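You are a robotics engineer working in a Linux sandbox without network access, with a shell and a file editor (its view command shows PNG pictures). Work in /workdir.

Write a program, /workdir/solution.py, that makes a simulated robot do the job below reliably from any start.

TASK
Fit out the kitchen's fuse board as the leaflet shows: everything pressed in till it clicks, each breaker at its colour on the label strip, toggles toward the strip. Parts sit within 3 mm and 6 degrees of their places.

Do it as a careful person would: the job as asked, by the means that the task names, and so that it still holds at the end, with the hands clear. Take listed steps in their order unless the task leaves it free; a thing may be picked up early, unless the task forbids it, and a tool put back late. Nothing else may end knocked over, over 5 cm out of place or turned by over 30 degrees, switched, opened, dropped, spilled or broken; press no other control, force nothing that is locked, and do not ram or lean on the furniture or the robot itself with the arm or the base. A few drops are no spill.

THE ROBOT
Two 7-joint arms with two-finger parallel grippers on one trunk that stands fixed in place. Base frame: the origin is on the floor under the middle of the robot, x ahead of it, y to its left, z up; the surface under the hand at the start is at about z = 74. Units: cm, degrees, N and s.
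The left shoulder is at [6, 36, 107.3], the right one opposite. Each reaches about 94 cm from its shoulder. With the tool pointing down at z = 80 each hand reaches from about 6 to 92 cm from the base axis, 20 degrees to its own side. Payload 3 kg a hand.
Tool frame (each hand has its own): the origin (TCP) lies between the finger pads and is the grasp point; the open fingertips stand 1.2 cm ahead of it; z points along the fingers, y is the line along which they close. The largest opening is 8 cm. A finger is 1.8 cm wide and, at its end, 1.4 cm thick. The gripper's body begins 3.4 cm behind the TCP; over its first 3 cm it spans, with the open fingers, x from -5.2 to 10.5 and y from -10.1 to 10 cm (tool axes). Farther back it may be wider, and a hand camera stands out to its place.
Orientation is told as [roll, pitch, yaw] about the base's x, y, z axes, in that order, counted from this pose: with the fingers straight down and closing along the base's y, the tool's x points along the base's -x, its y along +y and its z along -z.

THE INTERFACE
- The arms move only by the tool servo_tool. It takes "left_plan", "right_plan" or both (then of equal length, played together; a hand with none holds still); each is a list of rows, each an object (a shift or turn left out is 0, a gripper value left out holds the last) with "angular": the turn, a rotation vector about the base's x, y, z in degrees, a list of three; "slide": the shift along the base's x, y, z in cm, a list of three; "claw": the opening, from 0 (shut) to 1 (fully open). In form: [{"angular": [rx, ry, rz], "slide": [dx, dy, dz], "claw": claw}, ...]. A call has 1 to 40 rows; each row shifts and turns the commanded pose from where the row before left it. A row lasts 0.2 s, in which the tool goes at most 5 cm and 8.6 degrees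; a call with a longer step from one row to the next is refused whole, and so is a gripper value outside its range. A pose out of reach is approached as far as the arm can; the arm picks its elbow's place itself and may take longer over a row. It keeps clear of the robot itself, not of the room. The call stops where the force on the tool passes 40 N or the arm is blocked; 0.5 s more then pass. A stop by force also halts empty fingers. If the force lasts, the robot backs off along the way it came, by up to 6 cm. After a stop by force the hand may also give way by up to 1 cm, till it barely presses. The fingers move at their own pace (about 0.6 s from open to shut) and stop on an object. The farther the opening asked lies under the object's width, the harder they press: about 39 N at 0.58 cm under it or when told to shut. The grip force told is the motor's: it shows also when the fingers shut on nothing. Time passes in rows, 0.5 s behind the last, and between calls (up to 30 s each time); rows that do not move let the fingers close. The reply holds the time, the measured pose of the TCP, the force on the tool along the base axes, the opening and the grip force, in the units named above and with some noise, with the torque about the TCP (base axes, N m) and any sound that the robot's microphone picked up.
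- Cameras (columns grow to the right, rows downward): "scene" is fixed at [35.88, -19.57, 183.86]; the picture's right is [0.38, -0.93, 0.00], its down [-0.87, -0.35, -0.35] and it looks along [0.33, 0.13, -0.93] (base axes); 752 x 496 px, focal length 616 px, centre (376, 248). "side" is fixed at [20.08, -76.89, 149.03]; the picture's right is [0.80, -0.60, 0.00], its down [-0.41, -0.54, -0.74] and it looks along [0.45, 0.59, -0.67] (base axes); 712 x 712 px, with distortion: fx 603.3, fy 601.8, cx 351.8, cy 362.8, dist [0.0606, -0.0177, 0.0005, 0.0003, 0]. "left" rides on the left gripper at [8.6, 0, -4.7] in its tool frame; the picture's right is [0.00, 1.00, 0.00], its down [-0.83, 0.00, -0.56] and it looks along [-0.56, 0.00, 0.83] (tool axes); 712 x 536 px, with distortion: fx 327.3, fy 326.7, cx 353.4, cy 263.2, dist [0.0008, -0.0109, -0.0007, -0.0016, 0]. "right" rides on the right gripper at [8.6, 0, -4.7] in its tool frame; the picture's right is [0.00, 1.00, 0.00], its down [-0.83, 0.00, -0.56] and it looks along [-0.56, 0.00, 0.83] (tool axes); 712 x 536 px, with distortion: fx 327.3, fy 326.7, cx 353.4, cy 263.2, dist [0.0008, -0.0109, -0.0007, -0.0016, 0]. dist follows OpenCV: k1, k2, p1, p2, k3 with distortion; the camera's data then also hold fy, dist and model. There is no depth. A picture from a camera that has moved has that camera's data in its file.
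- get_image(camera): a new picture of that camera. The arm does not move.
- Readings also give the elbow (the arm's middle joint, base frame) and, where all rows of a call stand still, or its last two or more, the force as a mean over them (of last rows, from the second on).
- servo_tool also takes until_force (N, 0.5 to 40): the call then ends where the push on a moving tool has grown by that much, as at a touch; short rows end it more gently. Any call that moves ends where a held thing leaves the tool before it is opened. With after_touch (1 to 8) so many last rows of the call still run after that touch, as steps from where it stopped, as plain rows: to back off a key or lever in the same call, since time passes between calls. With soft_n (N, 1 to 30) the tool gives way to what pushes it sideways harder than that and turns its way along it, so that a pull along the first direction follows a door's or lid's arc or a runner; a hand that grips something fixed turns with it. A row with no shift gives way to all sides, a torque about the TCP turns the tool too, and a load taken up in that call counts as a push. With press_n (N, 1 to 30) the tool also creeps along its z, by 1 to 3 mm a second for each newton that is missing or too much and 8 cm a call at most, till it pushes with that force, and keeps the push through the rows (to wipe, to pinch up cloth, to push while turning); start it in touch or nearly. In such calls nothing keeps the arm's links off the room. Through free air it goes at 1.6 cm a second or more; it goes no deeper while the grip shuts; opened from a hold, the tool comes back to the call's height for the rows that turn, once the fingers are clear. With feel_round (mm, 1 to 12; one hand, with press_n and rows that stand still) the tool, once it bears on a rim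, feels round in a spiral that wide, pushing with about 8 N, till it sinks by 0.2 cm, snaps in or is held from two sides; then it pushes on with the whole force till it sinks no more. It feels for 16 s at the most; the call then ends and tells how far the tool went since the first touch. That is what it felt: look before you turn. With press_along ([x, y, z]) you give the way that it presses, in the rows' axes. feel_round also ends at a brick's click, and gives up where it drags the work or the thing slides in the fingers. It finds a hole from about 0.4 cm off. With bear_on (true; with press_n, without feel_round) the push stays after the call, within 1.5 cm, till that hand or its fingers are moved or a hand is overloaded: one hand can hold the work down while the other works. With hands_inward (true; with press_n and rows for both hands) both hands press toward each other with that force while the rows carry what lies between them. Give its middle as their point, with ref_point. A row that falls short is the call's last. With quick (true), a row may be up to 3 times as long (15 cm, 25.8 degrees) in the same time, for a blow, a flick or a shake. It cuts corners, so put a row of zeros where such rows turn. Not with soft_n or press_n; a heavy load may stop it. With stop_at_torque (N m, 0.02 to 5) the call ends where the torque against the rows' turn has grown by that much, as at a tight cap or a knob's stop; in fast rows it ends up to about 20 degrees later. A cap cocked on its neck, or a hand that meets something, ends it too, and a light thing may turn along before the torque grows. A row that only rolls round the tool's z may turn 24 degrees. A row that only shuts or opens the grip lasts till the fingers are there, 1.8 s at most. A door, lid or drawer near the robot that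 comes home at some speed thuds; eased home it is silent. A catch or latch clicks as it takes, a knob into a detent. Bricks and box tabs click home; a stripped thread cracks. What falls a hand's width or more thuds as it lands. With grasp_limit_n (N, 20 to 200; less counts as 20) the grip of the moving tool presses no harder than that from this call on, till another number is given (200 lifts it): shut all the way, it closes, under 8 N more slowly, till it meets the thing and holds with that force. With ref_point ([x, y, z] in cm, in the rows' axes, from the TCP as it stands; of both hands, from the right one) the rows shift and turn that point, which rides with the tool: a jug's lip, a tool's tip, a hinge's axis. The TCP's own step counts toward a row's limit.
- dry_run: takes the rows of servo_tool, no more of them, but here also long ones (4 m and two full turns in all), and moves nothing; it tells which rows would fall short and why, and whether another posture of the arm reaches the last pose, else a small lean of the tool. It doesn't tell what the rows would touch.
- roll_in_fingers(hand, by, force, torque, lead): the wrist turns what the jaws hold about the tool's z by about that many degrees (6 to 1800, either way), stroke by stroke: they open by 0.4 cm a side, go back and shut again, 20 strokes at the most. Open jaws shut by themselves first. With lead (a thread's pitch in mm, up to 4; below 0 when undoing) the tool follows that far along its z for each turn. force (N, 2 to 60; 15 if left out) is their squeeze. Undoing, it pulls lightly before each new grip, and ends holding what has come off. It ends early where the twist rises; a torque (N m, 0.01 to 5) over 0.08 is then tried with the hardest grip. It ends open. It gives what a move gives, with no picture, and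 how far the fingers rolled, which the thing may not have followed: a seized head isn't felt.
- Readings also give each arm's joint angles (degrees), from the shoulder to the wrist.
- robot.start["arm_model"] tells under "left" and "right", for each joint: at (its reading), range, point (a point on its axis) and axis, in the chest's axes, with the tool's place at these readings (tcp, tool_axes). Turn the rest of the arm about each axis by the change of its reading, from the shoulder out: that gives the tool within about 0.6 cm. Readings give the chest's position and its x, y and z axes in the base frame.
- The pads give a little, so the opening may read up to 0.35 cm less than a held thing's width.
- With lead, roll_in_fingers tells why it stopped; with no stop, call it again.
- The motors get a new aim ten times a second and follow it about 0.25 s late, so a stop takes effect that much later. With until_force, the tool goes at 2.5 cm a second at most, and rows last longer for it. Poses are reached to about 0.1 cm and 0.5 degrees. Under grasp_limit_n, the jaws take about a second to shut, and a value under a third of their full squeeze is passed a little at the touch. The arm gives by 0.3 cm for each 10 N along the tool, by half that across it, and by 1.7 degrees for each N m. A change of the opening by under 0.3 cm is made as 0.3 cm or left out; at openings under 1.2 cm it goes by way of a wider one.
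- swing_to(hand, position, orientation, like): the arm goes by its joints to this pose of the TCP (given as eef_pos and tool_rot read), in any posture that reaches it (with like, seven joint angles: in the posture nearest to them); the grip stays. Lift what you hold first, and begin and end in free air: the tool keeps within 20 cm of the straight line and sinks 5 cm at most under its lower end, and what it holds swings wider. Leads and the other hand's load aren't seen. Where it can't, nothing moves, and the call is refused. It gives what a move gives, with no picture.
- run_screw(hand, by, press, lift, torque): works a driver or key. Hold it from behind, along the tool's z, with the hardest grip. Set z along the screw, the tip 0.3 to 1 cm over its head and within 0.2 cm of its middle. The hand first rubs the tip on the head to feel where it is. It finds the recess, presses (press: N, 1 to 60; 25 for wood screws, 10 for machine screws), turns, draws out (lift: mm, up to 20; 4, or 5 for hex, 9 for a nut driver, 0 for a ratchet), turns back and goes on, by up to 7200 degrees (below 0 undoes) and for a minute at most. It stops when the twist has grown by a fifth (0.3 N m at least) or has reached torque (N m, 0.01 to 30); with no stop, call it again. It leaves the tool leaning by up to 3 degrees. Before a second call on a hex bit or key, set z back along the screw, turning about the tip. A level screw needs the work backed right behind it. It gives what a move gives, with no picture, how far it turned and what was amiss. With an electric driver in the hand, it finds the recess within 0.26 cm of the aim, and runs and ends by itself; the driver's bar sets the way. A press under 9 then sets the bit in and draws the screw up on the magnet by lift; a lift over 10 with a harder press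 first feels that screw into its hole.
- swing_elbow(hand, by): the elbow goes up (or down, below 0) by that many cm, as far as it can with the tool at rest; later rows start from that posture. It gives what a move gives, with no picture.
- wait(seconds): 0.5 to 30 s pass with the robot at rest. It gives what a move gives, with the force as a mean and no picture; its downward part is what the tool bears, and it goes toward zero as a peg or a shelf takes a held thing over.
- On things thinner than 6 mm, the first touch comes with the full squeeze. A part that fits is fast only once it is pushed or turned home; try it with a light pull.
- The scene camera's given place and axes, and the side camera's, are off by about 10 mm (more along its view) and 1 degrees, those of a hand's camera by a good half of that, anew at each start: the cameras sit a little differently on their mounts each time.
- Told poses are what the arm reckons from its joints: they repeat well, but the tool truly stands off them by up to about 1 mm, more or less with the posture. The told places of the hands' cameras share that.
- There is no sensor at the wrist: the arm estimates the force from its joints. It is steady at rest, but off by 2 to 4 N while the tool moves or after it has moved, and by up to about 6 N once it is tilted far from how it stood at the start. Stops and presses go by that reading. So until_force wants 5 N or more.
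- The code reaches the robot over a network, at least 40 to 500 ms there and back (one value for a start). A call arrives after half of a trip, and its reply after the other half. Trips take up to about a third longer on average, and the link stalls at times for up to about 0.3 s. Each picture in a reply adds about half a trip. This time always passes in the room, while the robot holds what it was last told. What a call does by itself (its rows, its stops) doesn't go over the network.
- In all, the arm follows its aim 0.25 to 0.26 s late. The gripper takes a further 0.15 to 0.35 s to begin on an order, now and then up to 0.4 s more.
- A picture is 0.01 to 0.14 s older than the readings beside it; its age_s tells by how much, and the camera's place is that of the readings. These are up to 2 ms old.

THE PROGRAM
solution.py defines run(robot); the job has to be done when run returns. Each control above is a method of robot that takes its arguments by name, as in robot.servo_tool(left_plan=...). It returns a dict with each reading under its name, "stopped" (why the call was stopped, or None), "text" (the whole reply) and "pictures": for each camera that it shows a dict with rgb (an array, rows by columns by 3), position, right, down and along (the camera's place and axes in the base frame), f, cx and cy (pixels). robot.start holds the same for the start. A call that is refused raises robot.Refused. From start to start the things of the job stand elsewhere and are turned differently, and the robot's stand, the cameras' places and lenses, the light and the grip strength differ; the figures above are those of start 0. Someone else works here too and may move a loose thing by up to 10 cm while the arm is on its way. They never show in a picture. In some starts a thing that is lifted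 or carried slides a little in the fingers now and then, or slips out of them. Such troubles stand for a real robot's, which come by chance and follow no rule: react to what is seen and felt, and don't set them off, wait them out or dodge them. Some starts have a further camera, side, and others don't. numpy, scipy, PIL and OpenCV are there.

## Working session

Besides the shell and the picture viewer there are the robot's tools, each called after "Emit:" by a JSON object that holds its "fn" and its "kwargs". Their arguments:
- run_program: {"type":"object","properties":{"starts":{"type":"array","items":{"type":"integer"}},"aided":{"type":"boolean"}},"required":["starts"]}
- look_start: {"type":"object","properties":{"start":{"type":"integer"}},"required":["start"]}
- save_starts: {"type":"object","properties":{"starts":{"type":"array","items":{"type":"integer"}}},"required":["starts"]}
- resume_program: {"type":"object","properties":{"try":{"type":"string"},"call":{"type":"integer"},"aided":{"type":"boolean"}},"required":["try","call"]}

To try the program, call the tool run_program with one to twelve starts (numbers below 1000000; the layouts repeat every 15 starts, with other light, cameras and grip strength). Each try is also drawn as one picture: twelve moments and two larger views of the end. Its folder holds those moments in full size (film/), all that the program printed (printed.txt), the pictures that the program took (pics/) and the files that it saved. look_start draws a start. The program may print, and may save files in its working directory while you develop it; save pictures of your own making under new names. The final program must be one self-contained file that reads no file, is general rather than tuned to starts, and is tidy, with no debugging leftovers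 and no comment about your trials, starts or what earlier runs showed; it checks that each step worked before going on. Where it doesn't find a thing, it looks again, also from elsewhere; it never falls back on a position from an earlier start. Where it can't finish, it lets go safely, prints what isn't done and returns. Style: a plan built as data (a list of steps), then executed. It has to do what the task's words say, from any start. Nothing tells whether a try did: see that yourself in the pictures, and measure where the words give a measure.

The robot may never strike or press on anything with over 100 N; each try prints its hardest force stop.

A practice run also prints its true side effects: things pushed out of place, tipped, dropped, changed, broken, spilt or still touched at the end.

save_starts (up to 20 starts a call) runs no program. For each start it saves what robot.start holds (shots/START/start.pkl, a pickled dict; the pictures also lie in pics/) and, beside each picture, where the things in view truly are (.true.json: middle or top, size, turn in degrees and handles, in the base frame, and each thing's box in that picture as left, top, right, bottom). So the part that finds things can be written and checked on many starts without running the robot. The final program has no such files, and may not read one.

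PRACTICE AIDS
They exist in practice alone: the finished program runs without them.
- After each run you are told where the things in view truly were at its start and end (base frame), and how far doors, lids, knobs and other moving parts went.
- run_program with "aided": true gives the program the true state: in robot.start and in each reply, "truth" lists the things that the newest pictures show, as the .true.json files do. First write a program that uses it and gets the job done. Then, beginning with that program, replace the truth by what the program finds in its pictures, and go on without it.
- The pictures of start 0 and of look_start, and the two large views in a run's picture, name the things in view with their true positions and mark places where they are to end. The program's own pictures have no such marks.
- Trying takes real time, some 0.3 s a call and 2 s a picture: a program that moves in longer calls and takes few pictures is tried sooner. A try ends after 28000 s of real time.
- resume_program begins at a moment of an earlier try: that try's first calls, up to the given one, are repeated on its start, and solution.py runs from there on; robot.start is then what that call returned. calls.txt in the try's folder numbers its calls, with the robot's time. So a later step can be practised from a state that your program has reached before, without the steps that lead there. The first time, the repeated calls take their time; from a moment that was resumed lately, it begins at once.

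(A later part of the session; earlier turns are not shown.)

```bash
cd /workdir; cat src/70_bench.py src/80_job.py
```

```text
# ------------------------------------------------- what stands where, as seen

# Where each hand looks from: its aim's distance to its own side of the board, heading inward, height and tilt.
TOUR = ((33, -90, 32, 0), (33, 0, 32, 0), (33, 90, 32, 0), (4, 70, 26, 0), (0, 0, 26, 0), (0, -90, 26, 0), (0, -170, 26, 20))
TALLEST_PART = Solids.of([(0, 200, -200, 200, TABLE_Z - 5, TABLE_Z + 7.3)])
# How a held part may have moved: across the pads, downward and swung about them. The slightest come first.
SLIDES = sorted(itertools.product((0, -0.7, 0.7), (0, -0.4, 0.4, 0.8, 1.2, 1.6), (0, -12, 12)),
                key=lambda slide: np.linalg.norm(np.divide(slide, (0.5, 1, 8))))


class Bench:
    """The board, the leaflet and the parts, kept up to date from the cameras."""

    def __init__(self, robot):
        self.robot, self.rng = robot, np.random.default_rng(0)
        self.arms = [Arm(robot, side) for side in ("right", "left")]
        self.board, self.table, self.leaflet = None, None, NOTHING
        self.mounts, self.palettes = {}, {}
        self.loose, self.fitted = [], []

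    @property
    def ground(self):
        return TABLE + BOARD.solids[:1].at(self.board)

    @property
    def fixed(self):
        return BOARD.solids[1:].at(self.board) + self.leaflet + solids_of(self.fitted)

    def things(self, *without):
        return self.fixed + solids_of(part for part in self.loose if part not in without)

    def make_room_for(self, arm):
        for other in self.arms:
            if other is not arm:
                other.retire()

    def look(self, arm):
        picture = self.robot.get_image(camera=arm.side)["pictures"][arm.side]
        view = View(arm.side, picture, hand_at(arm.pose, arm.reading("opening") + 0.6)[:6].grown(0.2))
        view.correct(self.mounts.get(arm.side, np.zeros(6)))
        return view

    def travel(self, arm, tool, carried=None, grip=None):
        """Brings the tool above a pose, at the least height that clears everything on the way."""
        obstacles = self.things(carried) + TALLEST_PART
        for height in np.arange(max(tool[2, 3] + 3, TABLE_Z + 9), TABLE_Z + 36, 0.7):
            waypoints = raised(arm.pose, max(height - arm.pose[2, 3], 0)), raised(tool, height - tool[2, 3])
            path = arm.path(*waypoints)
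            moving = hand_at(path, FULL_OPENING, 0) + arm.forearm(path)
            if carried:
                moving += carried.shape.solids.grown(0.6).at(path @ np.linalg.inv(grip))
            if moving.gaps(obstacles, 1).min() >= 1:
                arm.go(*waypoints)
                return arm.raise_elbow()
        raise Trouble("there is no clear way")

    def look_from(self, arm, target, heading, height, tilt=0):
        """Takes a picture from high up, with the camera aimed at a point of the table."""
        tool = arm.aimed_at((*target[:2], TABLE_Z + 1), heading, height, tilt)
        self.make_room_for(arm)
        if arm.follow(arm.path(arm.pose, raised(arm.pose, max(tool[2, 3] - arm.pose[2, 3], 0)), tool)):
            raise Trouble("the hand met something on its way")
        arm.raise_elbow()
        return self.look(arm)

    def tour(self, turn=0):
        """Pictures of the board and of both its sides, from all round."""
        views = []
        for arm in self.arms:
            arm.open(FULL_OPENING)
            views += [self.look_from(arm, apply(self.board, (0, arm.outward * aside, 0)),
                                     arm.outward * (heading + turn), height, tilt) for aside, heading, height, tilt in TOUR]
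        return views

    def close_ups(self, point):
        """Pictures of a point from near by, from as many sides as the nearer arm can get to."""
        arm, views = min(self.arms, key=lambda arm: np.linalg.norm(point - arm.shoulder)), []
        azimuth = np.degrees(np.arctan2(*(point - arm.shoulder)[1::-1]))
        self.make_room_for(arm)
        for turn in (180, 90, 0, -90):
            with suppress(Trouble):
                self.travel(arm, raised(arm.aimed_at(point, azimuth - arm.outward * turn, 13), -3))
                views.append(self.look(arm))
        return views

    def overviews(self):
        """Pictures that may show the whole board: from the fixed cameras, then from each hand."""
        self.make_room_for(None)
        for camera in ("scene", "side"):
            if camera in self.robot.start["pictures"]:
                yield View(camera, self.robot.get_image(camera=camera)["pictures"][camera])
        for arm in self.arms:
            yield self.look_from(arm, (arm.shoulder[0] + 68, 12 * arm.outward), 0, 45)

    def place_board(self, views):
        """Places the board and calibrates the hands' cameras on it; returns whether both saw it well."""
        sightings = {}
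        for within in (4.8, 0):
            for view in sorted(views, key=lambda view: np.linalg.norm(view.eye - self.board[:3, 3])):
                seen = sight_board(view, self.board, min(within, 1.2) if view.camera in self.mounts else within)
                if seen is not None:
                    sightings[view] = seen
                    self.board, self.mounts = calibrate(sightings)
                    for other in views:
                        other.correct(self.mounts.get(other.camera, np.zeros(6)))
        return all(sum(view.camera == arm.side for view in sightings) >= 3 for arm in self.arms)

    def find_board(self):
        """Seeks the board from afar and then looks at it from all round. Returns the pictures taken."""
        for overview in self.overviews():
            self.board, self.mounts = match_board(overview), {}
            if self.board is not None:
                views = self.tour()
                if self.place_board(views):
                    return views
        raise Trouble("the board was not found")

    def evidence(self, views, parts=()):
        """The pictures, with the fixed things and these loose parts accounted for."""
        evidence = [Evidence(view, self.palettes[view.camera]) for view in views]
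        for seen in evidence:
            seen.explain(BOARD.solids.at(self.board), BOARD.materials)
            seen.explain(BOARD_MARKINGS.at(self.board) + self.leaflet)
            for part in (*self.fitted, *parts):
                seen.explain(part.solids, part.shape.materials)
        return evidence

    def learn_room(self, views):
        """Finds the colours, the leaflet and the table in the first pictures."""
        self.palettes = {arm.side: learn_palette([view for view in views if view.camera == arm.side], self.board)
                         for arm in self.arms}
        self.leaflet = find_leaflet(self.evidence(views), self.board, self.rng).grown(0.25)
        self.table = find_table(self.evidence(views), self.board)

    def read_labels(self, views):
        """The labels of the strip, read again from near by if need be."""
        labels = read_strip(self.evidence(views), self.board)
        if not labels:
            views = [view for y in (-8, 8) for view in self.close_ups(apply(self.board, (STRIP_X, y, RIM)))]
            labels = views and read_strip(self.evidence(views), self.board)
        if not labels:
            raise Trouble("the label strip could not be read")
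        return labels

    def find_standing(self, kind, evidence):
        """The best match for a part that stands on the table."""
        (grid, margin), blockers = self.table, self.things().grown(0.1)
        places = likely_places(kind, evidence, grid[None] + SHAPES[kind].anchor[2] * UP, margin > 0, 3)
        return max((fit_standing(kind, place, evidence, blockers, self.rng) for place in places),
                   key=lambda part: part.quality, default=None)

    def find_anyhow(self, kind, evidence):
        """Seeks a part that may lie anyhow, and looks closely at the likeliest places till it is found."""
        (grid, margin), blockers = self.table, self.things().grown(0.1)
        relief = Relief(grid, self.ground + self.things())
        points = grid + (relief.under(grid) - TABLE_Z + np.arange(0.8, 6, 1.2)[:, None, None])[..., None] * UP
        reach = np.min([np.linalg.norm((grid - arm.shoulder)[..., :2], axis=-1) for arm in self.arms], 0)
        guesses = [fit_anyhow(kind, place, evidence, blockers, self.rng, relief)
                   for place in likely_places(kind, evidence, points, (margin > 0) & (reach < 94), 4)]
        return next(filter(None, (self.inspect(guess, evidence) for guess in sorted(guesses, key=lambda g: -g.quality))), None)

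    def inspect(self, guess, evidence=()):
        """The part as close-ups show it, lying anyhow near where it is thought to be; None if they don't."""
        evidence = [*self.evidence(self.close_ups(guess.centre), self.loose), *evidence]
        relief = Relief(self.table[0], self.ground + self.things())
        place = apply(guess.pose, guess.shape.anchor)
        part = evidence and fit_anyhow(guess.kind, place, evidence, self.things().grown(0.1), self.rng, relief)
        return part if part and part.quality > 0.2 else None

    def find_again(self, part, guess):
        """Sees how a part has come to lie that was pushed to about this pose."""
        self.loose.remove(part)
        found = self.inspect(Part(part.kind, guess))
        self.loose.append(found or part)
        if not found:
            raise Trouble(f"the {part.kind} is not where it was pushed")

    def find_parts(self, views, kinds, untouched):
        """Confirms the standing parts and seeks the rest, the most colourful first. Returns the kinds not found."""
        evidence, known, self.loose = self.evidence(views), self.loose, []
        missing = sorted(kinds, key=lambda kind: (kind == "white module", kind in ("black module", "grommet")))

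        def accept(part, enough):
            if part and part.quality > enough and part.kind in missing:
                missing.remove(part.kind)
                self.loose.append(part)
                for seen in evidence:
                    seen.explain(part.solids, part.shape.materials)

        for part in known:
            if part.standing:
                blockers = (self.fixed + solids_of(other for other in known if other is not part)).grown(0.1)
                accept(settle(part, best_views(evidence, part.centre), blockers, (0.3, 0.3, 0, 0, 0, 5)), 0.35)
        for kind in list(missing) if untouched else []:
            accept(self.find_standing(kind, evidence), 0.35)
        for kind in list(missing):
            accept(self.find_anyhow(kind, evidence), 0)
        return missing

    def survey(self, kinds, first_views=None):
        """Finds the loose parts, looking again from other sides for any that is missing."""
        views = first_views or self.tour()
        if self.find_parts(views, kinds, untouched=bool(first_views)):
            self.find_parts(views + self.tour(turn=-30), kinds, untouched=False)

    def check_place(self, arm, part):
        """Refines where a part is by a look from just above it; returns whether it was seen there."""
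        view, blockers = self.look(arm), self.things(part)
        spread = (0.4, 0.4, 0, 0, 0, 4) if part.standing else (0.25, 0.25, 0.25, 3, 3, 3)
        for shift in sorted(itertools.product((0, -0.7, 0.7), (0, -0.7, 0.7), [0]), key=np.linalg.norm):
            pose, share = refine(part.shape, frame(shift) @ part.pose, [view], blockers, spread, (0.5, 0.35, 0.25, 0.15, 0.15))
            if share > 0.7:
                part.pose = pose
                if part.has_toggle and toggle_lead(part, [view], blockers) < -0.15:
                    part.pose = pose @ HALF_TURN
                return True
        return False

    def check_hold(self, arm, view, part, grip):
        """The grip on a held part as the picture shows it. It takes a clearly better fit to believe in a slide."""
        tool, fits, wide = arm.pose, [], (0.35, 0.25, 0.15, 0.1, 0.1)
        for (shift, drop, swing), reaches in [((0, 0, 0), (0.12, 0.1, 0.1))] + [(slide, wide) for slide in SLIDES]:
            start = nudged(np.linalg.inv(grip), (*((shift, 0, 0) - drop * tool[2, :3] * (1, 0, 1)), 0, swing, 0), np.zeros(3))
            values, share = fit_outline(part.shape, [view], lambda v: tool @ nudged(start, v, np.zeros(3)),
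                                        (0.25, 0.05, 0.25, 0.7, 3, 0.7), reaches)
            held = nudged(start, values, np.zeros(3))
            change = np.linalg.norm((held @ grip)[:3, 3]) + np.linalg.norm(turn_between(np.eye(4), held @ grip)) / 12
            fits.append((share - 0.04 * change - 0.16 * (change > 0.3), share, held))
            if len(fits) > 1 and max(fit[0] for fit in fits) > 0.76:
                break
        _, share, held = max(fits, key=lambda fit: fit[0])
        if share < 0.5:
            raise Trouble(f"the {part.kind} is not held as it was taken")
        return np.linalg.inv(held)

    def check_seat(self, view, seat, blockers):
        """The seat as this picture shows the board around it."""
        values, _ = fit_outline(BOARD, [view], lambda v: nudged(self.board, v, seat[:3, 3]),
                                (0.1, 0.1, 0.04, 0.1, 0.1, 0.15), (0.3, 0.2, 0.15, 0.1), blockers)
        return nudged(seat, values)

# ----------------------------------------------------------------- the job

BAR_COLOURS = ("green", "blue", "blue")  # from left to right, as the leaflet shows them


@dataclass
class Step:
    """A kind of part to be pressed into a seat, which is a pose in the board's frame."""
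    kind: str
    seat: np.ndarray
    place: str


def make_plan(labels):
    """The leaflet's steps in its order: grommets, bars, then the modules from left to right."""
    rows = list(zip((10, 0, -10), ("left", "middle", "right"), BAR_COLOURS))
    return ([Step("grommet", frame((HOLE_X, y, FLOOR - 0.75)), f"{name} hole") for y, name, _ in rows]
            + [Step(f"{colour} bar", frame((RIB_X, y, FLOOR)), f"{name} rib") for y, name, colour in rows]
            + [Step(f"{colour} module", frame((RAIL_X, y, FLOOR + 0.2)), f"label {number} of the strip")
               for number, (colour, y) in enumerate(labels, 1)])


class Fitter:
    """Carries out steps: takes parts, brings them over and presses them home."""

    def __init__(self, bench):
        self.bench, self.shunned, self.doubted = bench, [], []

    @property
    def planner(self):
        bench = self.bench
        return Planner(bench.arms, bench.table, bench.ground, bench.fixed, bench.loose, self.shunned)

    def choose(self, step):
        """The easiest next move toward a step that the arm can really make."""
        bench = self.bench
        if all(part.kind != step.kind for part in bench.loose):
            raise Trouble(f"no {step.kind} was found")
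        for _ in range(8):
            move = self.planner.next_move(step.kind, bench.board @ step.seat)
            if not move:
                break
            bench.make_room_for(move.arm)
            taking, leaving = move.ends
            way = raised(taking, 10), taking, raised(taking, 10), raised(leaving, 10), leaving
            if move.arm.can_follow(*way):
                return move
            self.shunned.append((move.arm, leaving if move.arm.can_follow(*way[:3]) else taking))
        raise Trouble(f"no grip on the {step.kind} was found")

    def reach(self, move):
        """Brings the open hand over the part and looks at it; returns whether the move still suits its pose."""
        arm, part, planned = move.arm, move.part, move.part.pose
        arm.open(move.opening)
        self.bench.travel(arm, part.pose @ move.approach)
        if not self.bench.check_place(arm, part) and all(np.linalg.norm(part.centre - p) > 0.5 for p in self.doubted):
            self.doubted.append(part.centre)
            raise Trouble(f"the {part.kind} is not where it was seen")
        return np.linalg.norm((part.pose - planned)[:3] * (4, 4, 4, 1)) < 0.8

    def take(self, move):
        arm, part = move.arm, move.part
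        tool = part.pose @ move.approach
        arm.go(raised(tool, arm.pose[2, 3] - tool[2, 3]), within=0.15)
        if arm.lower(tool, stride=0.5):
            raise Trouble(f"the hand met something on its way down to the {part.kind}")
        arm.go(tool, within=0.15, until_force=8)
        arm.open(0)
        part.pose = arm.pose @ np.linalg.inv(move.grip)
        if abs(arm.reading("opening") - move.width) > 0.45:
            raise Trouble(f"the fingers did not close on the {part.kind} as they should")

    def drag(self, move):
        arm, (start, end) = move.arm, move.ends
        arm.go(raised(start, arm.pose[2, 3] - start[2, 3]), within=0.15)
        if arm.lower(raised(start, 0.6), stride=0.5) or not arm.lower(raised(start, -0.8)):
            raise Trouble(f"the fingertips did not meet the top of the {move.part.kind}")
        arm.drag((end - start)[:3, 3] * (1, 1, 0))
        arm.lift()
        self.bench.find_again(move.part, move.goal)

    def sight(self, move):
        """Measures the hold and the goal in one picture; returns the goal."""
        view = self.bench.look(move.arm)
        move.grip = self.bench.check_hold(move.arm, view, move.part, move.grip)
        if move.purpose != "seat":
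            return move.goal
        held = move.part.shape.solids.at(move.arm.pose @ np.linalg.inv(move.grip))
        return self.bench.check_seat(view, move.goal, (solids_of(self.bench.fitted + self.bench.loose) + held).grown(0.2))

    def set_down(self, move):
        arm = move.arm
        self.bench.travel(arm, move.goal @ move.grip, move.part, move.grip)
        tool = self.sight(move) @ move.grip
        arm.go(raised(tool, arm.pose[2, 3] - tool[2, 3]))
        if not (arm.lower(raised(tool, 0.6), stride=0.5) or arm.lower(raised(tool, -0.8))):
            raise Trouble(f"the {move.part.kind} did not meet the table")
        arm.open(move.width + 1.6)
        arm.lift()
        move.part.pose = come_to_rest(move.part.shape, move.goal)

    def push_on_top(self, move):
        """Lets go of a part that sits in its seat, and presses on its top with the shut fingertips."""
        arm, top = move.arm, apply(move.goal, move.part.shape.hull[:, 2].max() * UP)
        arm.open(move.width + 1.6)
        arm.lift()
        arm.open(0)
        tips = apply(arm.pose, [(x, 0, 1.2) for x in (-0.9, 0.9)])
        tool = frame(top - tips[tips[:, 2].argmin()]) @ arm.pose
        arm.go(raised(tool, 1.5), within=0.15, until_force=12)
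        arm.lower(raised(tool, -0.3))
        arm.press()

    def press_home(self, move):
        arm, is_module = move.arm, move.part.sort == "module"
        aside, hover = frame((0, -0.4 * is_module, 0)), 2.8 if is_module else 1.5
        self.bench.travel(arm, move.goal @ aside @ move.grip, move.part, move.grip)
        tool = self.sight(move) @ aside @ move.grip
        arm.go(raised(tool, arm.pose[2, 3] - tool[2, 3]), within=0.15)
        arm.lower(raised(tool, hover), stride=0.5)
        for _ in range(3):
            tool = self.sight(move) @ frame((0, -0.03 * is_module, 0)) @ move.grip
            arm.clicked = False
            arm.go(raised(tool, hover), within=0.05, until_force=12)
            arm.lower(raised(tool, -0.1))
            if arm.pose[2, 3] - tool[2, 3] > 0.3:
                arm.feel()
            miss = arm.pose[:3, 3] - tool[:3, 3]
            if miss[2] < 0.45 and np.hypot(*miss[:2]) < 0.6:
                arm.press()
                if not arm.clicked and move.part.kind == "grommet":
                    self.push_on_top(move)
            if arm.clicked:
                arm.open(move.width + 1.6 if arm.holding else 0)
                arm.lift()
                self.bench.loose.remove(move.part)
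                self.bench.fitted.append(Part(move.part.kind, move.goal))
                return
            arm.lift()
            if not arm.holding:
                break
        raise Trouble(f"the {move.part.kind} did not click")

    def let_go(self, move):
        """Puts a part that is still held down on a free place of the table, and gets the hand clear."""
        arm = move.arm
        if arm.holding and np.linalg.norm((arm.pose - move.ends[0])[:3, 3]) > 1:
            with suppress(Trouble):
                self.bench.travel(arm, self.planner.refuge(move).ends[1], move.part, move.grip)
            with suppress(Trouble):
                if arm.holding:
                    arm.lower(raised(arm.pose, TABLE_Z - arm.pose[2, 3]), stride=0.4)
        arm.open(max(move.width + 1.6, arm.reading("opening")))
        with suppress(Trouble):
            arm.go(raised(arm.pose, max(TABLE_Z + 14 - arm.pose[2, 3], 0)))

    def carry_out(self, step, kinds):
        """Makes moves till the step's part is home. After any trouble, the parts of these kinds are sought anew."""
        troubles, self.shunned, self.doubted = 0, [], []
        for _ in range(20):
            move = None
            try:
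                move = self.choose(step)
                if not self.reach(move):
                    continue
                if move.purpose == "drag":
                    self.drag(move)
                    continue
                self.take(move)
                if move.purpose == "seat":
                    return self.press_home(move)
                self.set_down(move)
            except Trouble as trouble:
                troubles += 1
                if move:
                    self.shunned.append((move.arm, move.ends[0]))
                    self.let_go(move)
                    self.bench.loose.remove(move.part)
                if troubles > 8:
                    raise
                print(f"{step.place}: {trouble}; looking again.")
                self.bench.survey(kinds)
        raise Trouble("too many moves were needed")


def run(robot):
    bench, plan = Bench(robot), None
    try:
        views = bench.find_board()
        bench.learn_room(views)
        plan = make_plan(bench.read_labels(views))
        bench.survey([step.kind for step in plan], views)
        fitter = Fitter(bench)
        while plan:
            fitter.carry_out(plan[0], [step.kind for step in plan])
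            plan.pop(0)
        print("All parts clicked home.")
    except Trouble as trouble:
        print(f"Stopped: {trouble}. Not fitted:", "; ".join(f"{s.kind} at {s.place}" for s in plan) if plan else "everything")
    with suppress(Trouble):
        bench.make_room_for(None)
```

```bash
cd /workdir; cat src/90_debug.py dev/lib.py dev/t_first.py dev/t_fall.py dev/t_s.py dev/stress.py dev/ed.py; ls dev runs; du -sh runs; df -h /workdir | tail -1
```

```text
# ---- development logging only (not part of the final program)
import pickle, time, traceback
LOG=open('log.txt','w');REC=[];NPIC=[0];CALL=[0]
np.set_printoptions(precision=2,suppress=True,linewidth=250)
def log(*a): print(*a,file=LOG,flush=True)
def P6(T): return '%s/%s'%(T[:3,3].round(2),np.degrees(Rotation.from_matrix(T[:3,:3]).as_rotvec()).round(1))
def wrap(cls,name,after,before=None):
    f=getattr(cls,name)
    def g(*a,**k):
        t=time.time();b=before(*a,**k) if before else None
        try: r=f(*a,**k)
        except Trouble as e:
            log('  !%s: %s'%(name,e));raise
        after(r,b,time.time()-t,*a,**k);return r
    setattr(cls,name,g)
class Spy:
    def __init__(s,robot): s.r=robot;s.start=robot.start;s.Refused=robot.Refused;s.pics=[]
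    def servo_tool(s,**k):
        CALL[0]+=1;o=s.r.servo_tool(**k);h='left' if 'left_plan' in k else 'right'
        ex=[l for l in o['text'].split('\n') if not l.startswith(('t:','left_','right_','chest','left j','right j','truth'))]
        log('    c%d %s n%d %s'%(CALL[0],h[0],len(k[h+'_plan']),''.join('%s=%s '%(a[:5],b) for a,b in k.items() if a in('until_force','press_n','feel_round'))),o[h+'_eef_pos'],o[h+'_tool_rot'],'F',o[h+'_ft_force'],'op',o[h+'_opening'],o[h+'_finger_force'],'t',o['t'],[e[:90] for e in ex] or '')
        return o
    def dry_run(s,**k):
        CALL[0]+=1;o=s.r.dry_run(**k)
        if 'fall short' in o['text']: log('    dry',o['text'][:260])
        return o
    def get_image(s,camera):
        CALL[0]+=1;o=s.r.get_image(camera=camera);s.truth=o.get('truth');return o
    def swing_elbow(s,**k):
        CALL[0]+=1;o=s.r.swing_elbow(**k);log('    c%d elbow'%CALL[0],k['hand'],o[k['hand']+'_joint angles'],o['stopped']);return o
    def swing_to(s,**k):
        CALL[0]+=1;o=s.r.swing_to(**k);log('    c%d swing'%CALL[0],k['hand'],o[k['hand']+'_joint angles'],o['stopped']);return o
    def __getattr__(s,n): return getattr(s.r,n)
def slim(v): return dict(call=v.call,camera=v.camera,pic=v.pic,own=vars(v.own),pose=v.pose,truth=v.truth)
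_vi=View.__init__
def vi(s,camera,picture,own=NOTHING):
    _vi(s,camera,picture,own);s.call=CALL[0];s.pic={k:x for k,x in picture.items() if k!='rgb'};s.truth=getattr(SPY[0],'truth',None)
View.__init__=vi
def state(b): return dict(board=b.board,leaflet=vars(b.leaflet),table=b.table if not any(r[0]=='survey' for r in REC) else None,pal=b.palettes,loose=[(p.kind,p.pose.copy()) for p in b.loose],fitted=[(p.kind,p.pose) for p in b.fitted])
LAST=[None];SPY=[None]
wrap(Bench,'look',lambda r,b,t,*a:LAST.__setitem__(0,r))
wrap(Bench,'find_board',lambda r,b,t,s:log('board',P6(s.board),s.mounts,'t%.0f'%t))
def fp(r,b,t,s,views,kinds,untouched):
    REC.append(('survey',[slim(v) for v in views],kinds,state(s)))
    log('parts t%.0f missing'%t,r,' '.join('%s(%.1f,%.1f,%.0f q%.2f%s)'%(p.kind.split()[0][:3]+p.kind[-3],*p.centre[:2],yaw_of(p.pose),p.quality,'' if p.standing else ' z%.1f up%s'%(p.centre[2],p.pose[2,:3].round(2))) for p in s.loose))
wrap(Bench,'find_parts',fp)
CU=[None];wrap(Bench,'close_ups',lambda r,b,t,*a:CU.__setitem__(0,r))
def ins(r,b,t,s,g,ev=()):
    REC.append(('inspect',[slim(v) for v in CU[0]],g.kind,g.pose,r and r.pose,state(s)))
    c=(r or g).centre;T=[x for v in CU[0] for x in v.truth or [] if np.linalg.norm(x['centre']-c)<3]
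    log('  INSPECT',g.kind,g.centre,'q%.2f'%g.quality,len(CU[0]),'->',r and '%s up%s q%.2f'%(r.centre,r.pose[2,:3],r.quality),[(x['name'],x['centre'],x.get('tilt')) for x in T[:1]])
wrap(Bench,'inspect',ins)
wrap(Fitter,'drag',lambda *a:None)
def ch(m,b,t,s,step):
    f=lambda T:'tilt%.0f head%.0f st%.1f'%(np.linalg.norm(m.arm.bearing(T)[0]),m.arm.bearing(T)[1],m.arm.stretch(T))
    log('MOVE c%d for %s %s: %s %s %s w%.1f/%.1f %s -> %s %s cost %.1f t%.1f'%(CALL[0],step.kind,step.place,m.arm.side,m.part.kind,m.part.centre,m.width,m.opening,f(m.part.pose@m.approach),'SEAT' if m.purpose=='seat' else m.purpose+str(m.goal[:2,3])+' up%.0f'%np.degrees(np.arccos(min(1,m.goal[2,2]))),f(m.goal@m.grip),m.cost,t))
wrap(Fitter,'choose',ch)
_cp=Bench.check_place
def cp(s,arm,part):
    p0=part.pose.copy();st=state(s)
    r=_cp(s,arm,part)
    REC.append(('place',slim(LAST[0]),part.kind,p0,part.pose.copy(),st));log('  place',P6(np.linalg.inv(p0)@part.pose),'share %.2f'%SH[-1],r);return r
Bench.check_place=cp
SH=[0];_fo=fit_outline
def fit_outline(*a,**k):
    r=_fo(*a,**k);SH.append(r[1]);del SH[:-60];return r
def hb(s,arm,view,part,grip): SH.clear();REC.append(['hold',slim(view),part.kind,arm.pose,grip,None,state(s)])
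def ha(r,b,t,s,arm,view,part,grip):
    REC[-1][5]=r;log('  hold',P6(grip@np.linalg.inv(r)),'share %.2f of %d'%(max(SH),len(SH)))
wrap(Bench,'check_hold',ha,hb)
def cs(r,b,t,s,view,seat,bl): REC.append(('seat',view.call,seat,r));log('  seat',(r-seat)[:3,3],turn_between(seat,r),'share %.2f'%SH[-1])
wrap(Bench,'check_seat',cs)
CUR=[None]
wrap(Fitter,'press_home',lambda *a:None,lambda s,m:CUR.__setitem__(0,m))
wrap(Fitter,'take',lambda *a:None);wrap(Fitter,'reach',lambda *a:None);wrap(Fitter,'set_down',lambda *a:None)
def off(a): 
    m=CUR[0];T=a.pose@np.linalg.inv(m.grip);return P6(np.linalg.inv(m.goal)@T)
wrap(Arm,'press',lambda r,b,t,a,*x,**k:log('  PRESS',CUR[0].part.kind,'touch',b,'end',off(a),'click',a.clicked),lambda a,*x,**k:off(a))
wrap(Arm,'feel',lambda r,b,t,a,*x,**k:log('  FEEL',CUR[0].part.kind,'touch',b,'end',off(a)),lambda a,*x,**k:off(a))
_run=run
def run(robot):
    SPY[0]=Spy(robot);t=time.time()
    try: _run(SPY[0])
    except Exception: log(traceback.format_exc());print(traceback.format_exc()[-600:])
    finally: pickle.dump(REC,open('rec.pk','wb'));print('real %.0f s, %d calls'%(time.time()-t,CALL[0]))
import glob,pickle,time,json,sys,os
for f in sorted(glob.glob('/workdir/src/[1-8]*.py')): exec(compile(open(f).read(),f,'exec'))
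def toolpose(o,h):
    T=frame(o[h+'_eef_pos']);T[:3,:3]=Rotation.from_euler('xyz',o[h+'_tool_rot'],degrees=True).as_matrix()@np.diag([-1.,1,-1]);return T
def lv(f,cam):
    d=pickle.load(open(f,'rb'))
    own=NOTHING if cam=='scene' else hand_at(toolpose(d['o'],cam),d['o'][cam+'_opening'])[:6].grown(0.2)
    v=View(cam,d['pic'],own);v.o=d['o'];v.name=os.path.basename(f)[:-4];return v
def rundir(s): return sorted(glob.glob('/workdir/runs/01[01]_start%d'%s))[-1]
def survey(s):
    r=rundir(s)
    return lv(r+'/s0.pkl','scene'),[lv(r+'/r%d.pkl'%i,'right') for i in range(7)],[lv(r+'/l%d.pkl'%i,'left') for i in range(7)]
def draw(v,things,blockers=NOTHING,sc=1,col=(0,255,0)):
    im=cv2.resize(np.ascontiguousarray(v.rgb[:,:,::-1]),None,fx=sc,fy=sc,interpolation=cv2.INTER_CUBIC)
    for shape,pose in things:
        P=apply(pose,shape.outline[:,0]);k=(((shape.outline[:,2:]@pose[:3,:3].T)*(v.eye-P)[:,None]).sum(2)>=0).all(1)
        k&=v.sees(P,blockers+shape.core.at(pose))
        for q in v.project(P[k]): cv2.circle(im,tuple(int(round(a)) for a in ((q+.5)*sc-.5)),0 if sc<2 else 1,col,-1)
    return im if v.camera=='scene' else np.ascontiguousarray(im[::-1,::-1])
def sheet(ims,cols,out='/workdir/v/a.png'):
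    H=max(i.shape[0] for i in ims);W=max(i.shape[1] for i in ims)
    ims=[cv2.copyMakeBorder(i,0,H-i.shape[0],0,W-i.shape[1],0) for i in ims]
    while len(ims)%cols: ims.append(ims[0]*0)
    cv2.imwrite(out,np.vstack([np.hstack(ims[k:k+cols]) for k in range(0,len(ims),cols)]))
np.set_printoptions(precision=3,suppress=True,linewidth=200)
NAMES={'cable grommet':'grommet','green earth bar':'green bar','blue neutral bar':'blue bar','red main switch':'red module','black trip switch':'black module','white blank':'white module'}
def kind_of(n): return NAMES.get(n) or (n.split()[0]+' module' if n.endswith('breaker') else None)
def truth(s):
    T=json.load(open('/workdir/shots/%d/pics/000_scene.true.json'%(s%15)))['things']
    A=[t for v in pickle.load(open(rundir(s)+'/truth.pk','rb')).values() if v for t in v]+T
    out=[]
    for t in A:
        k=kind_of(t['name'])
        if k and not any(np.hypot(*(p[:2,3]-t['centre'][:2]))<.5 for _,p in out): out.append((k,flat(*t['centre'][:2],t['yaw']+90)))
    return out
def calsurvey(s):
    S,R,L=survey(s);B,err=pickle.load(open('/workdir/dev/cal.pk','rb'))[s]
    for v in R+L: v.correct(err[v.camera])
    return S,R,L,B
def load_run(r):
    r=glob.glob('/workdir/runs/%s*'%r)[0];return r,pickle.load(open(r+'/rec.pk','rb'))
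def rv(r,d):
    if isinstance(r,tuple): r=r[0]
    fs=sorted((f for f in glob.glob(r+'/pics/*.png') if '/000_' not in f),key=lambda f:int(os.path.basename(f).split('_')[0]))
    cs=[int(l.split()[0]) for l in open(r+'/calls.txt') if 'get_image' in l];f=fs[cs.index(d['call'])]
    v=View(d['camera'],dict(d['pic'],rgb=cv2.imread(f)[:,:,::-1].copy()),Solids(**d['own']));v.pose=d['pose']@frame(np.array((0,-.56,.83))*.06*(os.path.basename(r)<'016'));v.call=d['call'];v.own.mid=v.own.mid+(os.path.basename(r)<'016')*.3*v.own.axes[:,:,1]*FINGER_SIDES[:len(v.own),None];v.truth=d['truth'];return v
def crop(v,things,pt,half=110,sc=3,cols=((0,255,0),(0,0,255),(255,0,255)),blockers=NOTHING,txt=''):
    u,w=v.project(pt).round().astype(int);x0,y0=max(0,min(u-half,712-2*half)),max(0,min(w-half,536-2*half))
    im=cv2.resize(np.ascontiguousarray(v.rgb[y0:y0+2*half,x0:x0+2*half,::-1]),None,fx=sc,fy=sc,interpolation=cv2.INTER_CUBIC)
    im=(255*(im/255.)**.7).astype(np.uint8)
    for (shape,pose),col in zip(things,cols):
        P=apply(pose,shape.outline[:,0]);k=(((shape.outline[:,2:]@pose[:3,:3].T)*(v.eye-P)[:,None]).sum(2)>=0).all(1)
        k&=v.sees(P,blockers+shape.core.at(pose))
        for q in v.project(P[k]): cv2.circle(im,tuple(int(round(a)) for a in ((q-(x0,y0)+.5)*sc-.5)),1,col,-1)
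    im=np.ascontiguousarray(im[::-1,::-1]);cv2.putText(im,'%d %s'%(getattr(v,'call',0),txt),(4,18),0,.6,(0,255,255),2);return im
def tour_of(run,n=14):
    r=glob.glob('/workdir/runs/%s*'%run)[0]
    fs=sorted((f for f in glob.glob(r+'/pics/*.png') if '/000_' not in f and ('left' in f or 'right' in f)),key=lambda f:int(os.path.basename(f).split('_')[0]))[:n]
    out=[]
    for f in fs:
        j=json.load(open(f[:-3]+'json'));j['rgb']=cv2.imread(f)[:,:,::-1].copy()
        v=View('left' if 'left' in f else 'right',j)
        cam=frame(CAMERA_IN_TOOL);cam[:3,:3]=Rotation.from_matrix(np.array([(0,1,0),(-.83,0,-.56),(-.56,0,.83)]).T).as_matrix()
        v.own=hand_at(v.told@np.linalg.inv(cam),8.6)[:6].grown(.2);out.append(v)
    return out
exec(open('/workdir/dev/t_s.py').read())
# first survey again from the recorded tour
for run in sorted(f for a in sys.argv[1:] for f in glob.glob('/workdir/runs/%s*/rec.pk'%a)):
    b=state_of(os.path.basename(run[:-7]),0);V=[rv(b.run,d) for d in b.rec[1]][:14];was=b.loose;b.loose=[];b.close_ups=lambda p:[];t=time.time()
    slow=[];f=b.find_anyhow;b.find_anyhow=lambda k,e:slow.append(k) or f(k,e)
    miss=b.find_parts(V,b.rec[2],True)
    d=[min(np.linalg.norm((p.pose-q.pose)[:3]*((0,0,0,1) if p.sort=='grommet' else (.3,.3,0,1) if p.has_toggle else (0,0,1,1))) for p in b.loose if p.kind==q.kind) for q in was]
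    print(run[14:-7],miss,slow,'diff %.2f'%max(d),[(p.kind[:3]+p.kind[-3],round(p.quality,2)) for p in sorted(b.loose,key=lambda p:p.quality)[:3]],'t%.0f'%(time.time()-t),flush=True)
exec(open('/workdir/dev/t_s.py').read())
# re-finds the fallen parts of recorded surveys from the tour pictures alone
ims=[]
for a in sys.argv[1:]:
    run,i=a.split(':');b=state_of(run,int(i));V=[rv(b.run,d) for d in b.rec[1]][:14]
    for p in [p for p in b.loose if not p.standing]:
        b.loose.remove(p);b.close_ups=lambda pt:[];t=time.time();q=b.find_anyhow(p.kind,b.evidence(V,b.loose))
        if q is None: print(a,p.kind,'none');continue
        T=[t for v in V for t in v.truth if kind_of(t['name'])==p.kind];t_=min(T,key=lambda t:np.linalg.norm(t['centre']-q.centre)) if T else {}
        print(a,p.kind,q.centre.round(1),q.pose[2,:3].round(2),'q%.2f t%.0f'%(q.quality,time.time()-t),'was',p.pose[2,:3].round(2),t_.get('centre'),t_.get('tilt'),flush=True);b.loose.append(q)
        W=sorted((v for v in V if v.sees(q.centre[None])[0]),key=lambda v:np.linalg.norm(v.eye-q.centre))[:2]
        ims+=[crop(v,[(q.shape,q.pose)],q.centre,half=64 if q.sort!='grommet' else 32,sc=2 if q.sort!='grommet' else 4) for v in W]
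sheet(ims,6)
NOX=1
exec(open('/workdir/dev/t_x.py').read())
def state_of(run,i=-1):
    r,rec=load_run(run);S=[x for x in rec if x[0]=='survey'];st=S[i][3];table=S[0][3]['table']
    b=Bench.__new__(Bench);b.arms=arms;b.board=st['board'];b.table=table;b.leaflet=Solids(**st['leaflet']);b.palettes=st['pal'];b.rng=np.random.default_rng(0)
    b.loose=[Part(*p) for p in st['loose']];b.fitted=[Part(*p) for p in st['fitted']];b.run=r;b.rec=S[i]
    return b
def plan_of(b): return Planner(arms,b.table,b.ground,b.fixed,b.loose,[])

def play_step(b,k,seat,lim=-1):
    for it in range(10):
        t=time.time();m=plan_of(b).next_move(k,b.board@seat)
        if m is None: print('  NONE');return 99
        if m.cost>lim: print(desc(m,k),'t%.0f'%(time.time()-t),flush=True)
        m.part.pose=m.goal if m.purpose!='park' else come_to_rest(m.part.shape,m.goal)
        if m.purpose=='seat': b.loose.remove(m.part);b.fitted.append(m.part);return it+1

# ---- development only: lets go of parts over the board, to practise the recovery
SR=[None];DONE=set();STEP=[None];CHANCE={'grommet':.35,'bar':.45,'module':.22}
_co=Fitter.carry_out
def co(s,step,kinds):
    STEP[0]=step;log('STEP',step.kind,step.place)
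    if SR[0] is None: SR[0]=np.random.default_rng(int(s.bench.mounts['right'][0]*1e6)%2**31)
    STEP.append(SR[0].random()<CHANCE[step.kind.split()[-1]]*(2 if step.kind=='white module' else 1))
    try: _co(s,step,kinds)
    except Trouble as e:
        print('FAILED',step.kind,step.place,e);log('FAILED',step.kind,step.place,e);DONE.add(step.place)
        if len(DONE)>1: raise
Fitter.carry_out=co
_ph=Fitter.press_home
def ph(s,move):
    if STEP[-1] is True:
        STEP.append(False);arm=move.arm;go=arm.go
        def cut(*w,**k):
            P=arm.path(arm.pose,*w);loc=apply(np.linalg.inv(s.bench.board),P[:,:3,3]);over=np.flatnonzero((abs(loc[:,0])<12)&(abs(loc[:,1])<18))
            arm.follow(P[:SR[0].choice(over)+1]);arm.open(move.width+.8);log('  LETGO',move.part.kind,arm.pose[:3,3]);raise Trouble('test drop of the '+move.part.kind)
        arm.go=cut
        try: s.bench.travel(arm,move.goal@move.grip,move.part,move.grip)
        finally: del arm.go
    _ph(s,move)
Fitter.press_home=ph
def sub(f,a,b):
    f='/workdir/'+f;s=open(f).read();assert s.count(a)==1,(f,a,s.count(a));open(f,'w').write(s.replace(a,b))
def between(f,a,b,new):
    f='/workdir/'+f;s=open(f).read();assert s.count(a)==1,(f,a);i=s.index(a);j=s.index(b,i) if b else len(s);open(f,'w').write(s[:i]+new+s[j:])
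dev:
base.py
cal.pk
closeups.py
col.pk
crop.py
dims.pk
ed.py
edgefit.py
fitboard.py
found.pk
geo.py
h3.pk
head.py
lib.py
show.py
stress.py
t1.py
t_a.py
t_b.py
t_cal.py
t_cal2.py
t_cal3.py
t_cal4.py
t_cal5.py
t_cap.py
t_col.py
t_col2.py
t_dims.py
t_drop.py
t_ev.py
t_fall.py
t_find.py
t_first.py
t_fit.py
t_h.py
t_h2.py
t_h3.py
t_hb.py
t_hold.py
t_hold2.py
t_hr.py
t_hue.py
t_hv.py
t_ins.py
t_pad.py
t_place.py
t_plan.py
t_q.py
t_s.py
t_tab.py
t_tog.py
t_tray.py
t_why.py
t_x.py
t_y.py
x_drag.py

runs:
010_start30
010_start43
011_start31
011_start32
011_start33
011_start34
011_start35
011_start36
011_start37
011_start38
011_start39
011_start40
011_start41
011_start42
016_start17
016_start18
016_start44
016_start45
016_start50
016_start51
016_start52
016_start53
016_start54
016_start55
016_start56
016_start58
018_start56
019_start56
020_start17
020_start44
020_start45
020_start56
020_start59
020_start61
020_start63
020_start64
020_start65
020_start66
020_start67
020_start68
021_start65
022_start64
023_start65
024_start17
024_start44
024_start56
024_start59
024_start64
024_start65
024_start69
024_start70
024_start71
024_start72
024_start73
024_start75
025_start76
025_start77
025_start78
025_start79
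025_start80
025_start81
025_start82
025_start83
6.8G	runs
/dev/vda        252G  8.5G   73G  11% /
```

```bash
cd /workdir; cat dev/t_x.py; cat dev/t_cap.py; cat dev/t_tray.py; cat dev/t_plan.py; cat dev/t_ins.py; ls runs/025_start76 | head -20; tail -5 runs/025_start76/log.txt | cut -c1-250
```

```text
NOMAIN=1
exec(open('/workdir/dev/t_plan.py').read())
def why(pl,p,N=8):
    g=GRIPS[p.kind];T=g.at(p.pose,True);print(p.kind,p.centre,yaw_of(p.pose))
    for a in arms:
        st=a.stretch(T);tw=a.bearing(T)[2]
        ok=np.isfinite(g.costs)&np.isfinite(a.strain(T))&(abs(T[...,2,1])<.7)
        if not ok.any(): continue
        idx=np.argwhere(ok);h=hand_at(T[ok],g.openings[ok],np.broadcast_to(g.widths,ok.shape)[ok]);h=h.grown(np.tile(0.2*(FINGER_SIDES==0),ok.sum())[:,None]);fa=a.forearm(T[ok])
        G=lambda o:np.c_[h.gaps(o,3).reshape(ok.sum(),-1),fa.gaps(o,3)]
        gr,fx,al=G(pl.ground),G(pl.fixed),G(solids_of(q for q in pl.parts if q is not p))
        good=np.flatnonzero(gr.min(1)>=.08);print(a.side,ok.sum(),len(good))
        for k in good[np.argsort(-(np.minimum(fx.min(1),.5)+.1*np.minimum(al.min(1),.5))[good])][:N]:
            i,j=idx[k];print('  ',i,'w%.2f tilt %.0f st %.1f twist %.0f'%(g.widths[j],tilt_of(T[i,j]),st[i,j],tw[i,j]),g.tools[0,j,:3,3].round(1),'fixed %.1f (box %d) loose %.1f (box %d)'%(fx[k].min(),fx[k].argmin(),al[k].min(),al[k].argmin()))
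if 'NOX' not in globals():
    parts=[Part(k,p) for k,p in F[44][0]];pl=planner(44,parts,[])
    why(pl,[q for q in parts if q.kind=='green bar'][0])
    for q in parts:
        if q.kind=='blue bar': print(q.centre,pl.taking(q).min(),pl.taking(q,*parts).min())
exec(open('/workdir/dev/t_s.py').read())
# hue of each module's cap (true kind), per start and camera
rows=[]
for run in sorted(f for a in sys.argv[1:] for f in glob.glob('/workdir/runs/%s*/rec.pk'%a)):
    r=run[:-7];R=pickle.load(open(run,'rb'));S=[x for x in R if x[0]=='survey'][0];st=S[3]
    parts=[Part(*p) for p in st['loose']];al=solids_of(parts)+BOARD.solids.at(st['board']);V=[rv(r,d) for d in S[1]][:14];T=[t for v in V for t in v.truth];o=[]
    for p in parts:
        if p.kind.split()[0] in('blue','purple') and p.sort=='module':
            k0=[kind_of(t['name']) for t in T if np.linalg.norm(t['centre']-p.centre)<1] or ['?']
            m=p.shape.skin_materials==p.shape.materials[0];pts=apply(p.pose,p.shape.skin[m,0]);nr=unit(p.shape.skin[m,1]@p.pose[:3,:3].T);H=[]
            for v in V:
                k=v.sees(pts,al.grown(-.04))&((nr*unit(v.eye-pts)).sum(1)>.3)&(np.linalg.norm(v.eye-pts,axis=1)<42)
                if k.sum()>8: H.append(hues(v.sample(v.project(pts[k])[None])[0],st['pal'][v.camera][0]))
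            H=np.concatenate(H);o.append('%s%s'%(k0[0][:3],np.median(H,0).round(2)))
    print(r[14:],*sorted(o))
exec(open('/workdir/dev/t_s.py').read())
ims=[]
for a in sys.argv[1:]:
    run,kind=a.split(':');r,R=load_run(run);L=open(r+'/log.txt').read().split('\n')
    i=next(i for i,l in enumerate(L) if 'LETGO '+kind in l);c=int(L[i-1].split()[0][1:])
    S=[x for x in R if x[0]=='survey'];j=next(j for j,x in enumerate(S) if x[1][0]['call']>c);print(a,'survey',j,L[i],[l[:60] for l in L[i:] if l.startswith('parts')][0])
    v=rv(r,S[j][1][4]);ims.append(crop(v,[],S[j][3]['board'][:3,3],half=215,sc=1,txt=a[4:])[60:380])
sheet(ims,3)
exec(open('/workdir/dev/lib.py').read())
F=pickle.load(open('/workdir/dev/found.pk','rb'));C=pickle.load(open('/workdir/dev/cal.pk','rb'))
st=load_run('016_start44')[1][0][3];F[44]=(st['loose'],{**st['leaflet'],'half':st['leaflet']['half']-.5},st['table']);C[44]=(st['board'],)
class Rb: start=pickle.load(open('/workdir/shots/0/start.pkl','rb'))
arms=[Arm(Rb,'right'),Arm(Rb,'left')]
ORDER='red black purple blue orange green white black purple purple orange green white'.split()
def steps():
    o=[('grommet',frame((HOLE_X,y,.8))) for y in (10,0,-10)]+[(c+' bar',frame((RIB_X,y,FLOOR))) for c,y in (('green',10),('blue',0),('blue',-10))]
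    y=14.4
    for c in ORDER:
        w=MODULE_UNITS[c]*PITCH;o.append((c+' module',frame((RAIL_X,y-w/2,1.75))));y-=w
    return o
def desc(m,k):
    T0,T1=m.ends
    tl=lambda T:'%d/%d/%.1f'%(round(np.linalg.norm(m.arm.bearing(T)[0])),m.arm.bearing(T)[1],m.arm.stretch(T))
    return '  %s: %s %s(%.0f,%.0f) w%.1f/%.1f o%.1f %s -> %s %s c%.1f'%(k,m.arm.side[0],m.part.kind*(m.part.kind!=k),*m.part.pose[:2,3],m.width,m.opening,np.hypot(*m.grip[:2,3]),tl(T0),'seat' if m.purpose=='seat' else m.purpose+'%s up%.0f'%(m.goal[:2,3].round(),np.degrees(np.arccos(min(1,m.goal[2,2])))),tl(T1),m.cost)
def planner(s,parts,fitted):
    P,leaf,table=F[s];bs=BOARD.solids.at(C[s][0])
    return Planner(arms,table,TABLE+bs[:1],bs[1:]+Solids(**leaf).grown(.25)+solids_of(fitted),parts,[])
def solve_step(s,parts,fitted,k,seat,out,lim):
    for it in range(10):
        m=planner(s,parts,fitted).next_move(k,seat)
        if m is None: out.append('  NONE '+k);parts.remove(next(p for p in parts if p.kind==k));return 99
        if m.cost>lim or m.part.kind!=k or m.opening>m.width+1.7: out.append(desc(m,k))
        m.part.pose=m.goal if m.purpose!='park' else come_to_rest(m.part.shape,m.goal)
        if m.purpose=='seat': parts.remove(m.part);fitted.append(m.part);return it+1
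    return 98
if __name__=='__main__' and 'NOMAIN' not in globals():
  for s in map(int,sys.argv[1:]):
    t=time.time();parts=[Part(k,p@HALF_TURN if abs(yaw_of(p))>90 else p) for k,p in F[s][0]];fitted=[];out=[]
    n=sum(solve_step(s,parts,fitted,k,C[s][0]@seat,out,21) for k,seat in steps())
    print(s,'moves',n,'t %.1f'%(time.time()-t));print('\n'.join(out),flush=True)
exec(open('/workdir/dev/t_s.py').read())
# recorded close-up inspections again (close-ups plus that survey's tour)
for run in sorted(f for a in sys.argv[1:] for f in glob.glob('/workdir/runs/%s*/rec.pk'%a)):
    n=os.path.basename(run[:-7]);r,R=load_run(n);b=state_of(n,0);out=[];done=[]
    for i,x in enumerate(R):
        if x[0]!='inspect': continue
        g=Part(x[2],x[3])
        if x[4] is not None and any(k==x[2] and np.linalg.norm(g.centre-c)<1 for k,c in done): continue
        done.append((x[2],g.centre));st=x[5];b.loose=[Part(*p) for p in st['loose']];b.fitted=[Part(*p) for p in st['fitted']]
        S=next((y for y in R[i:] if y[0]=='survey'),None);V=[rv(r,d) for d in x[1]];b.close_ups=lambda p:V
        ev=b.evidence([rv(r,d) for d in S[1]],b.loose) if S and S[1][0]['call']<x[1][0]['call'] else []
        ev=[*b.evidence(V,b.loose),*ev];p=fit_anyhow(g.kind,apply(g.pose,g.shape.anchor),ev,b.things().grown(.1),b.rng,Relief(b.table[0],b.ground+b.things()))
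        T=[t for v in V for t in v.truth or [] if kind_of(t['name'])==g.kind and np.linalg.norm(t['centre']-p.centre)<2]
        a=agreement(p.shape,p.pose[None],best_views(ev,p.centre))[0]
        out.append('%s%s q%.2f a%.2f %s'%(g.kind[:3],g.kind[-3],p.quality,a,'e%.2f/%.0f'%(np.linalg.norm(T[0]['centre']-p.centre),np.degrees(np.arccos(min(1,p.pose[2,2])))-T[0]['tilt']) if T else 'NOTRUTH' if x[4] is not None else 'FALSE?'))
    print(n,' | '.join(out),flush=True)
calls.txt
film
film.png
log.txt
pics
printed.txt
solution.py
    c781 l n40 until=6  [58.98, 19.94, 85.97] [0.2, 44.0, 150.0] F [0.9, -0.5, 0.7] op 6.93 41.1 t 2013.8 ['left hand out of reach, approached as far as the arm can: row 7 (row 7: joint 6, 7 at its ']
    c782 l n9 until=6  [59.15, 19.97, 84.65] [0.5, 43.3, 150.2] F [0.6, -1.6, -0.4] op 6.93 40.6 t 2016.0 ['left hand out of reach, approached as far as the arm can: row 7 (row 7: joint 6, 7 at its ']
  !set_down: the blue bar did not meet the table
    c783 l n24  [60.73, 39.37, 87.91] [0.6, -30.1, -60.4] F [1.1, -2.4, -0.3] op 6.93 40.7 t 2043.6 
    c784 elbow left [-49.9, 21.3, 42.9, 133.2, 35.6, 24.3, -102.3] None
```

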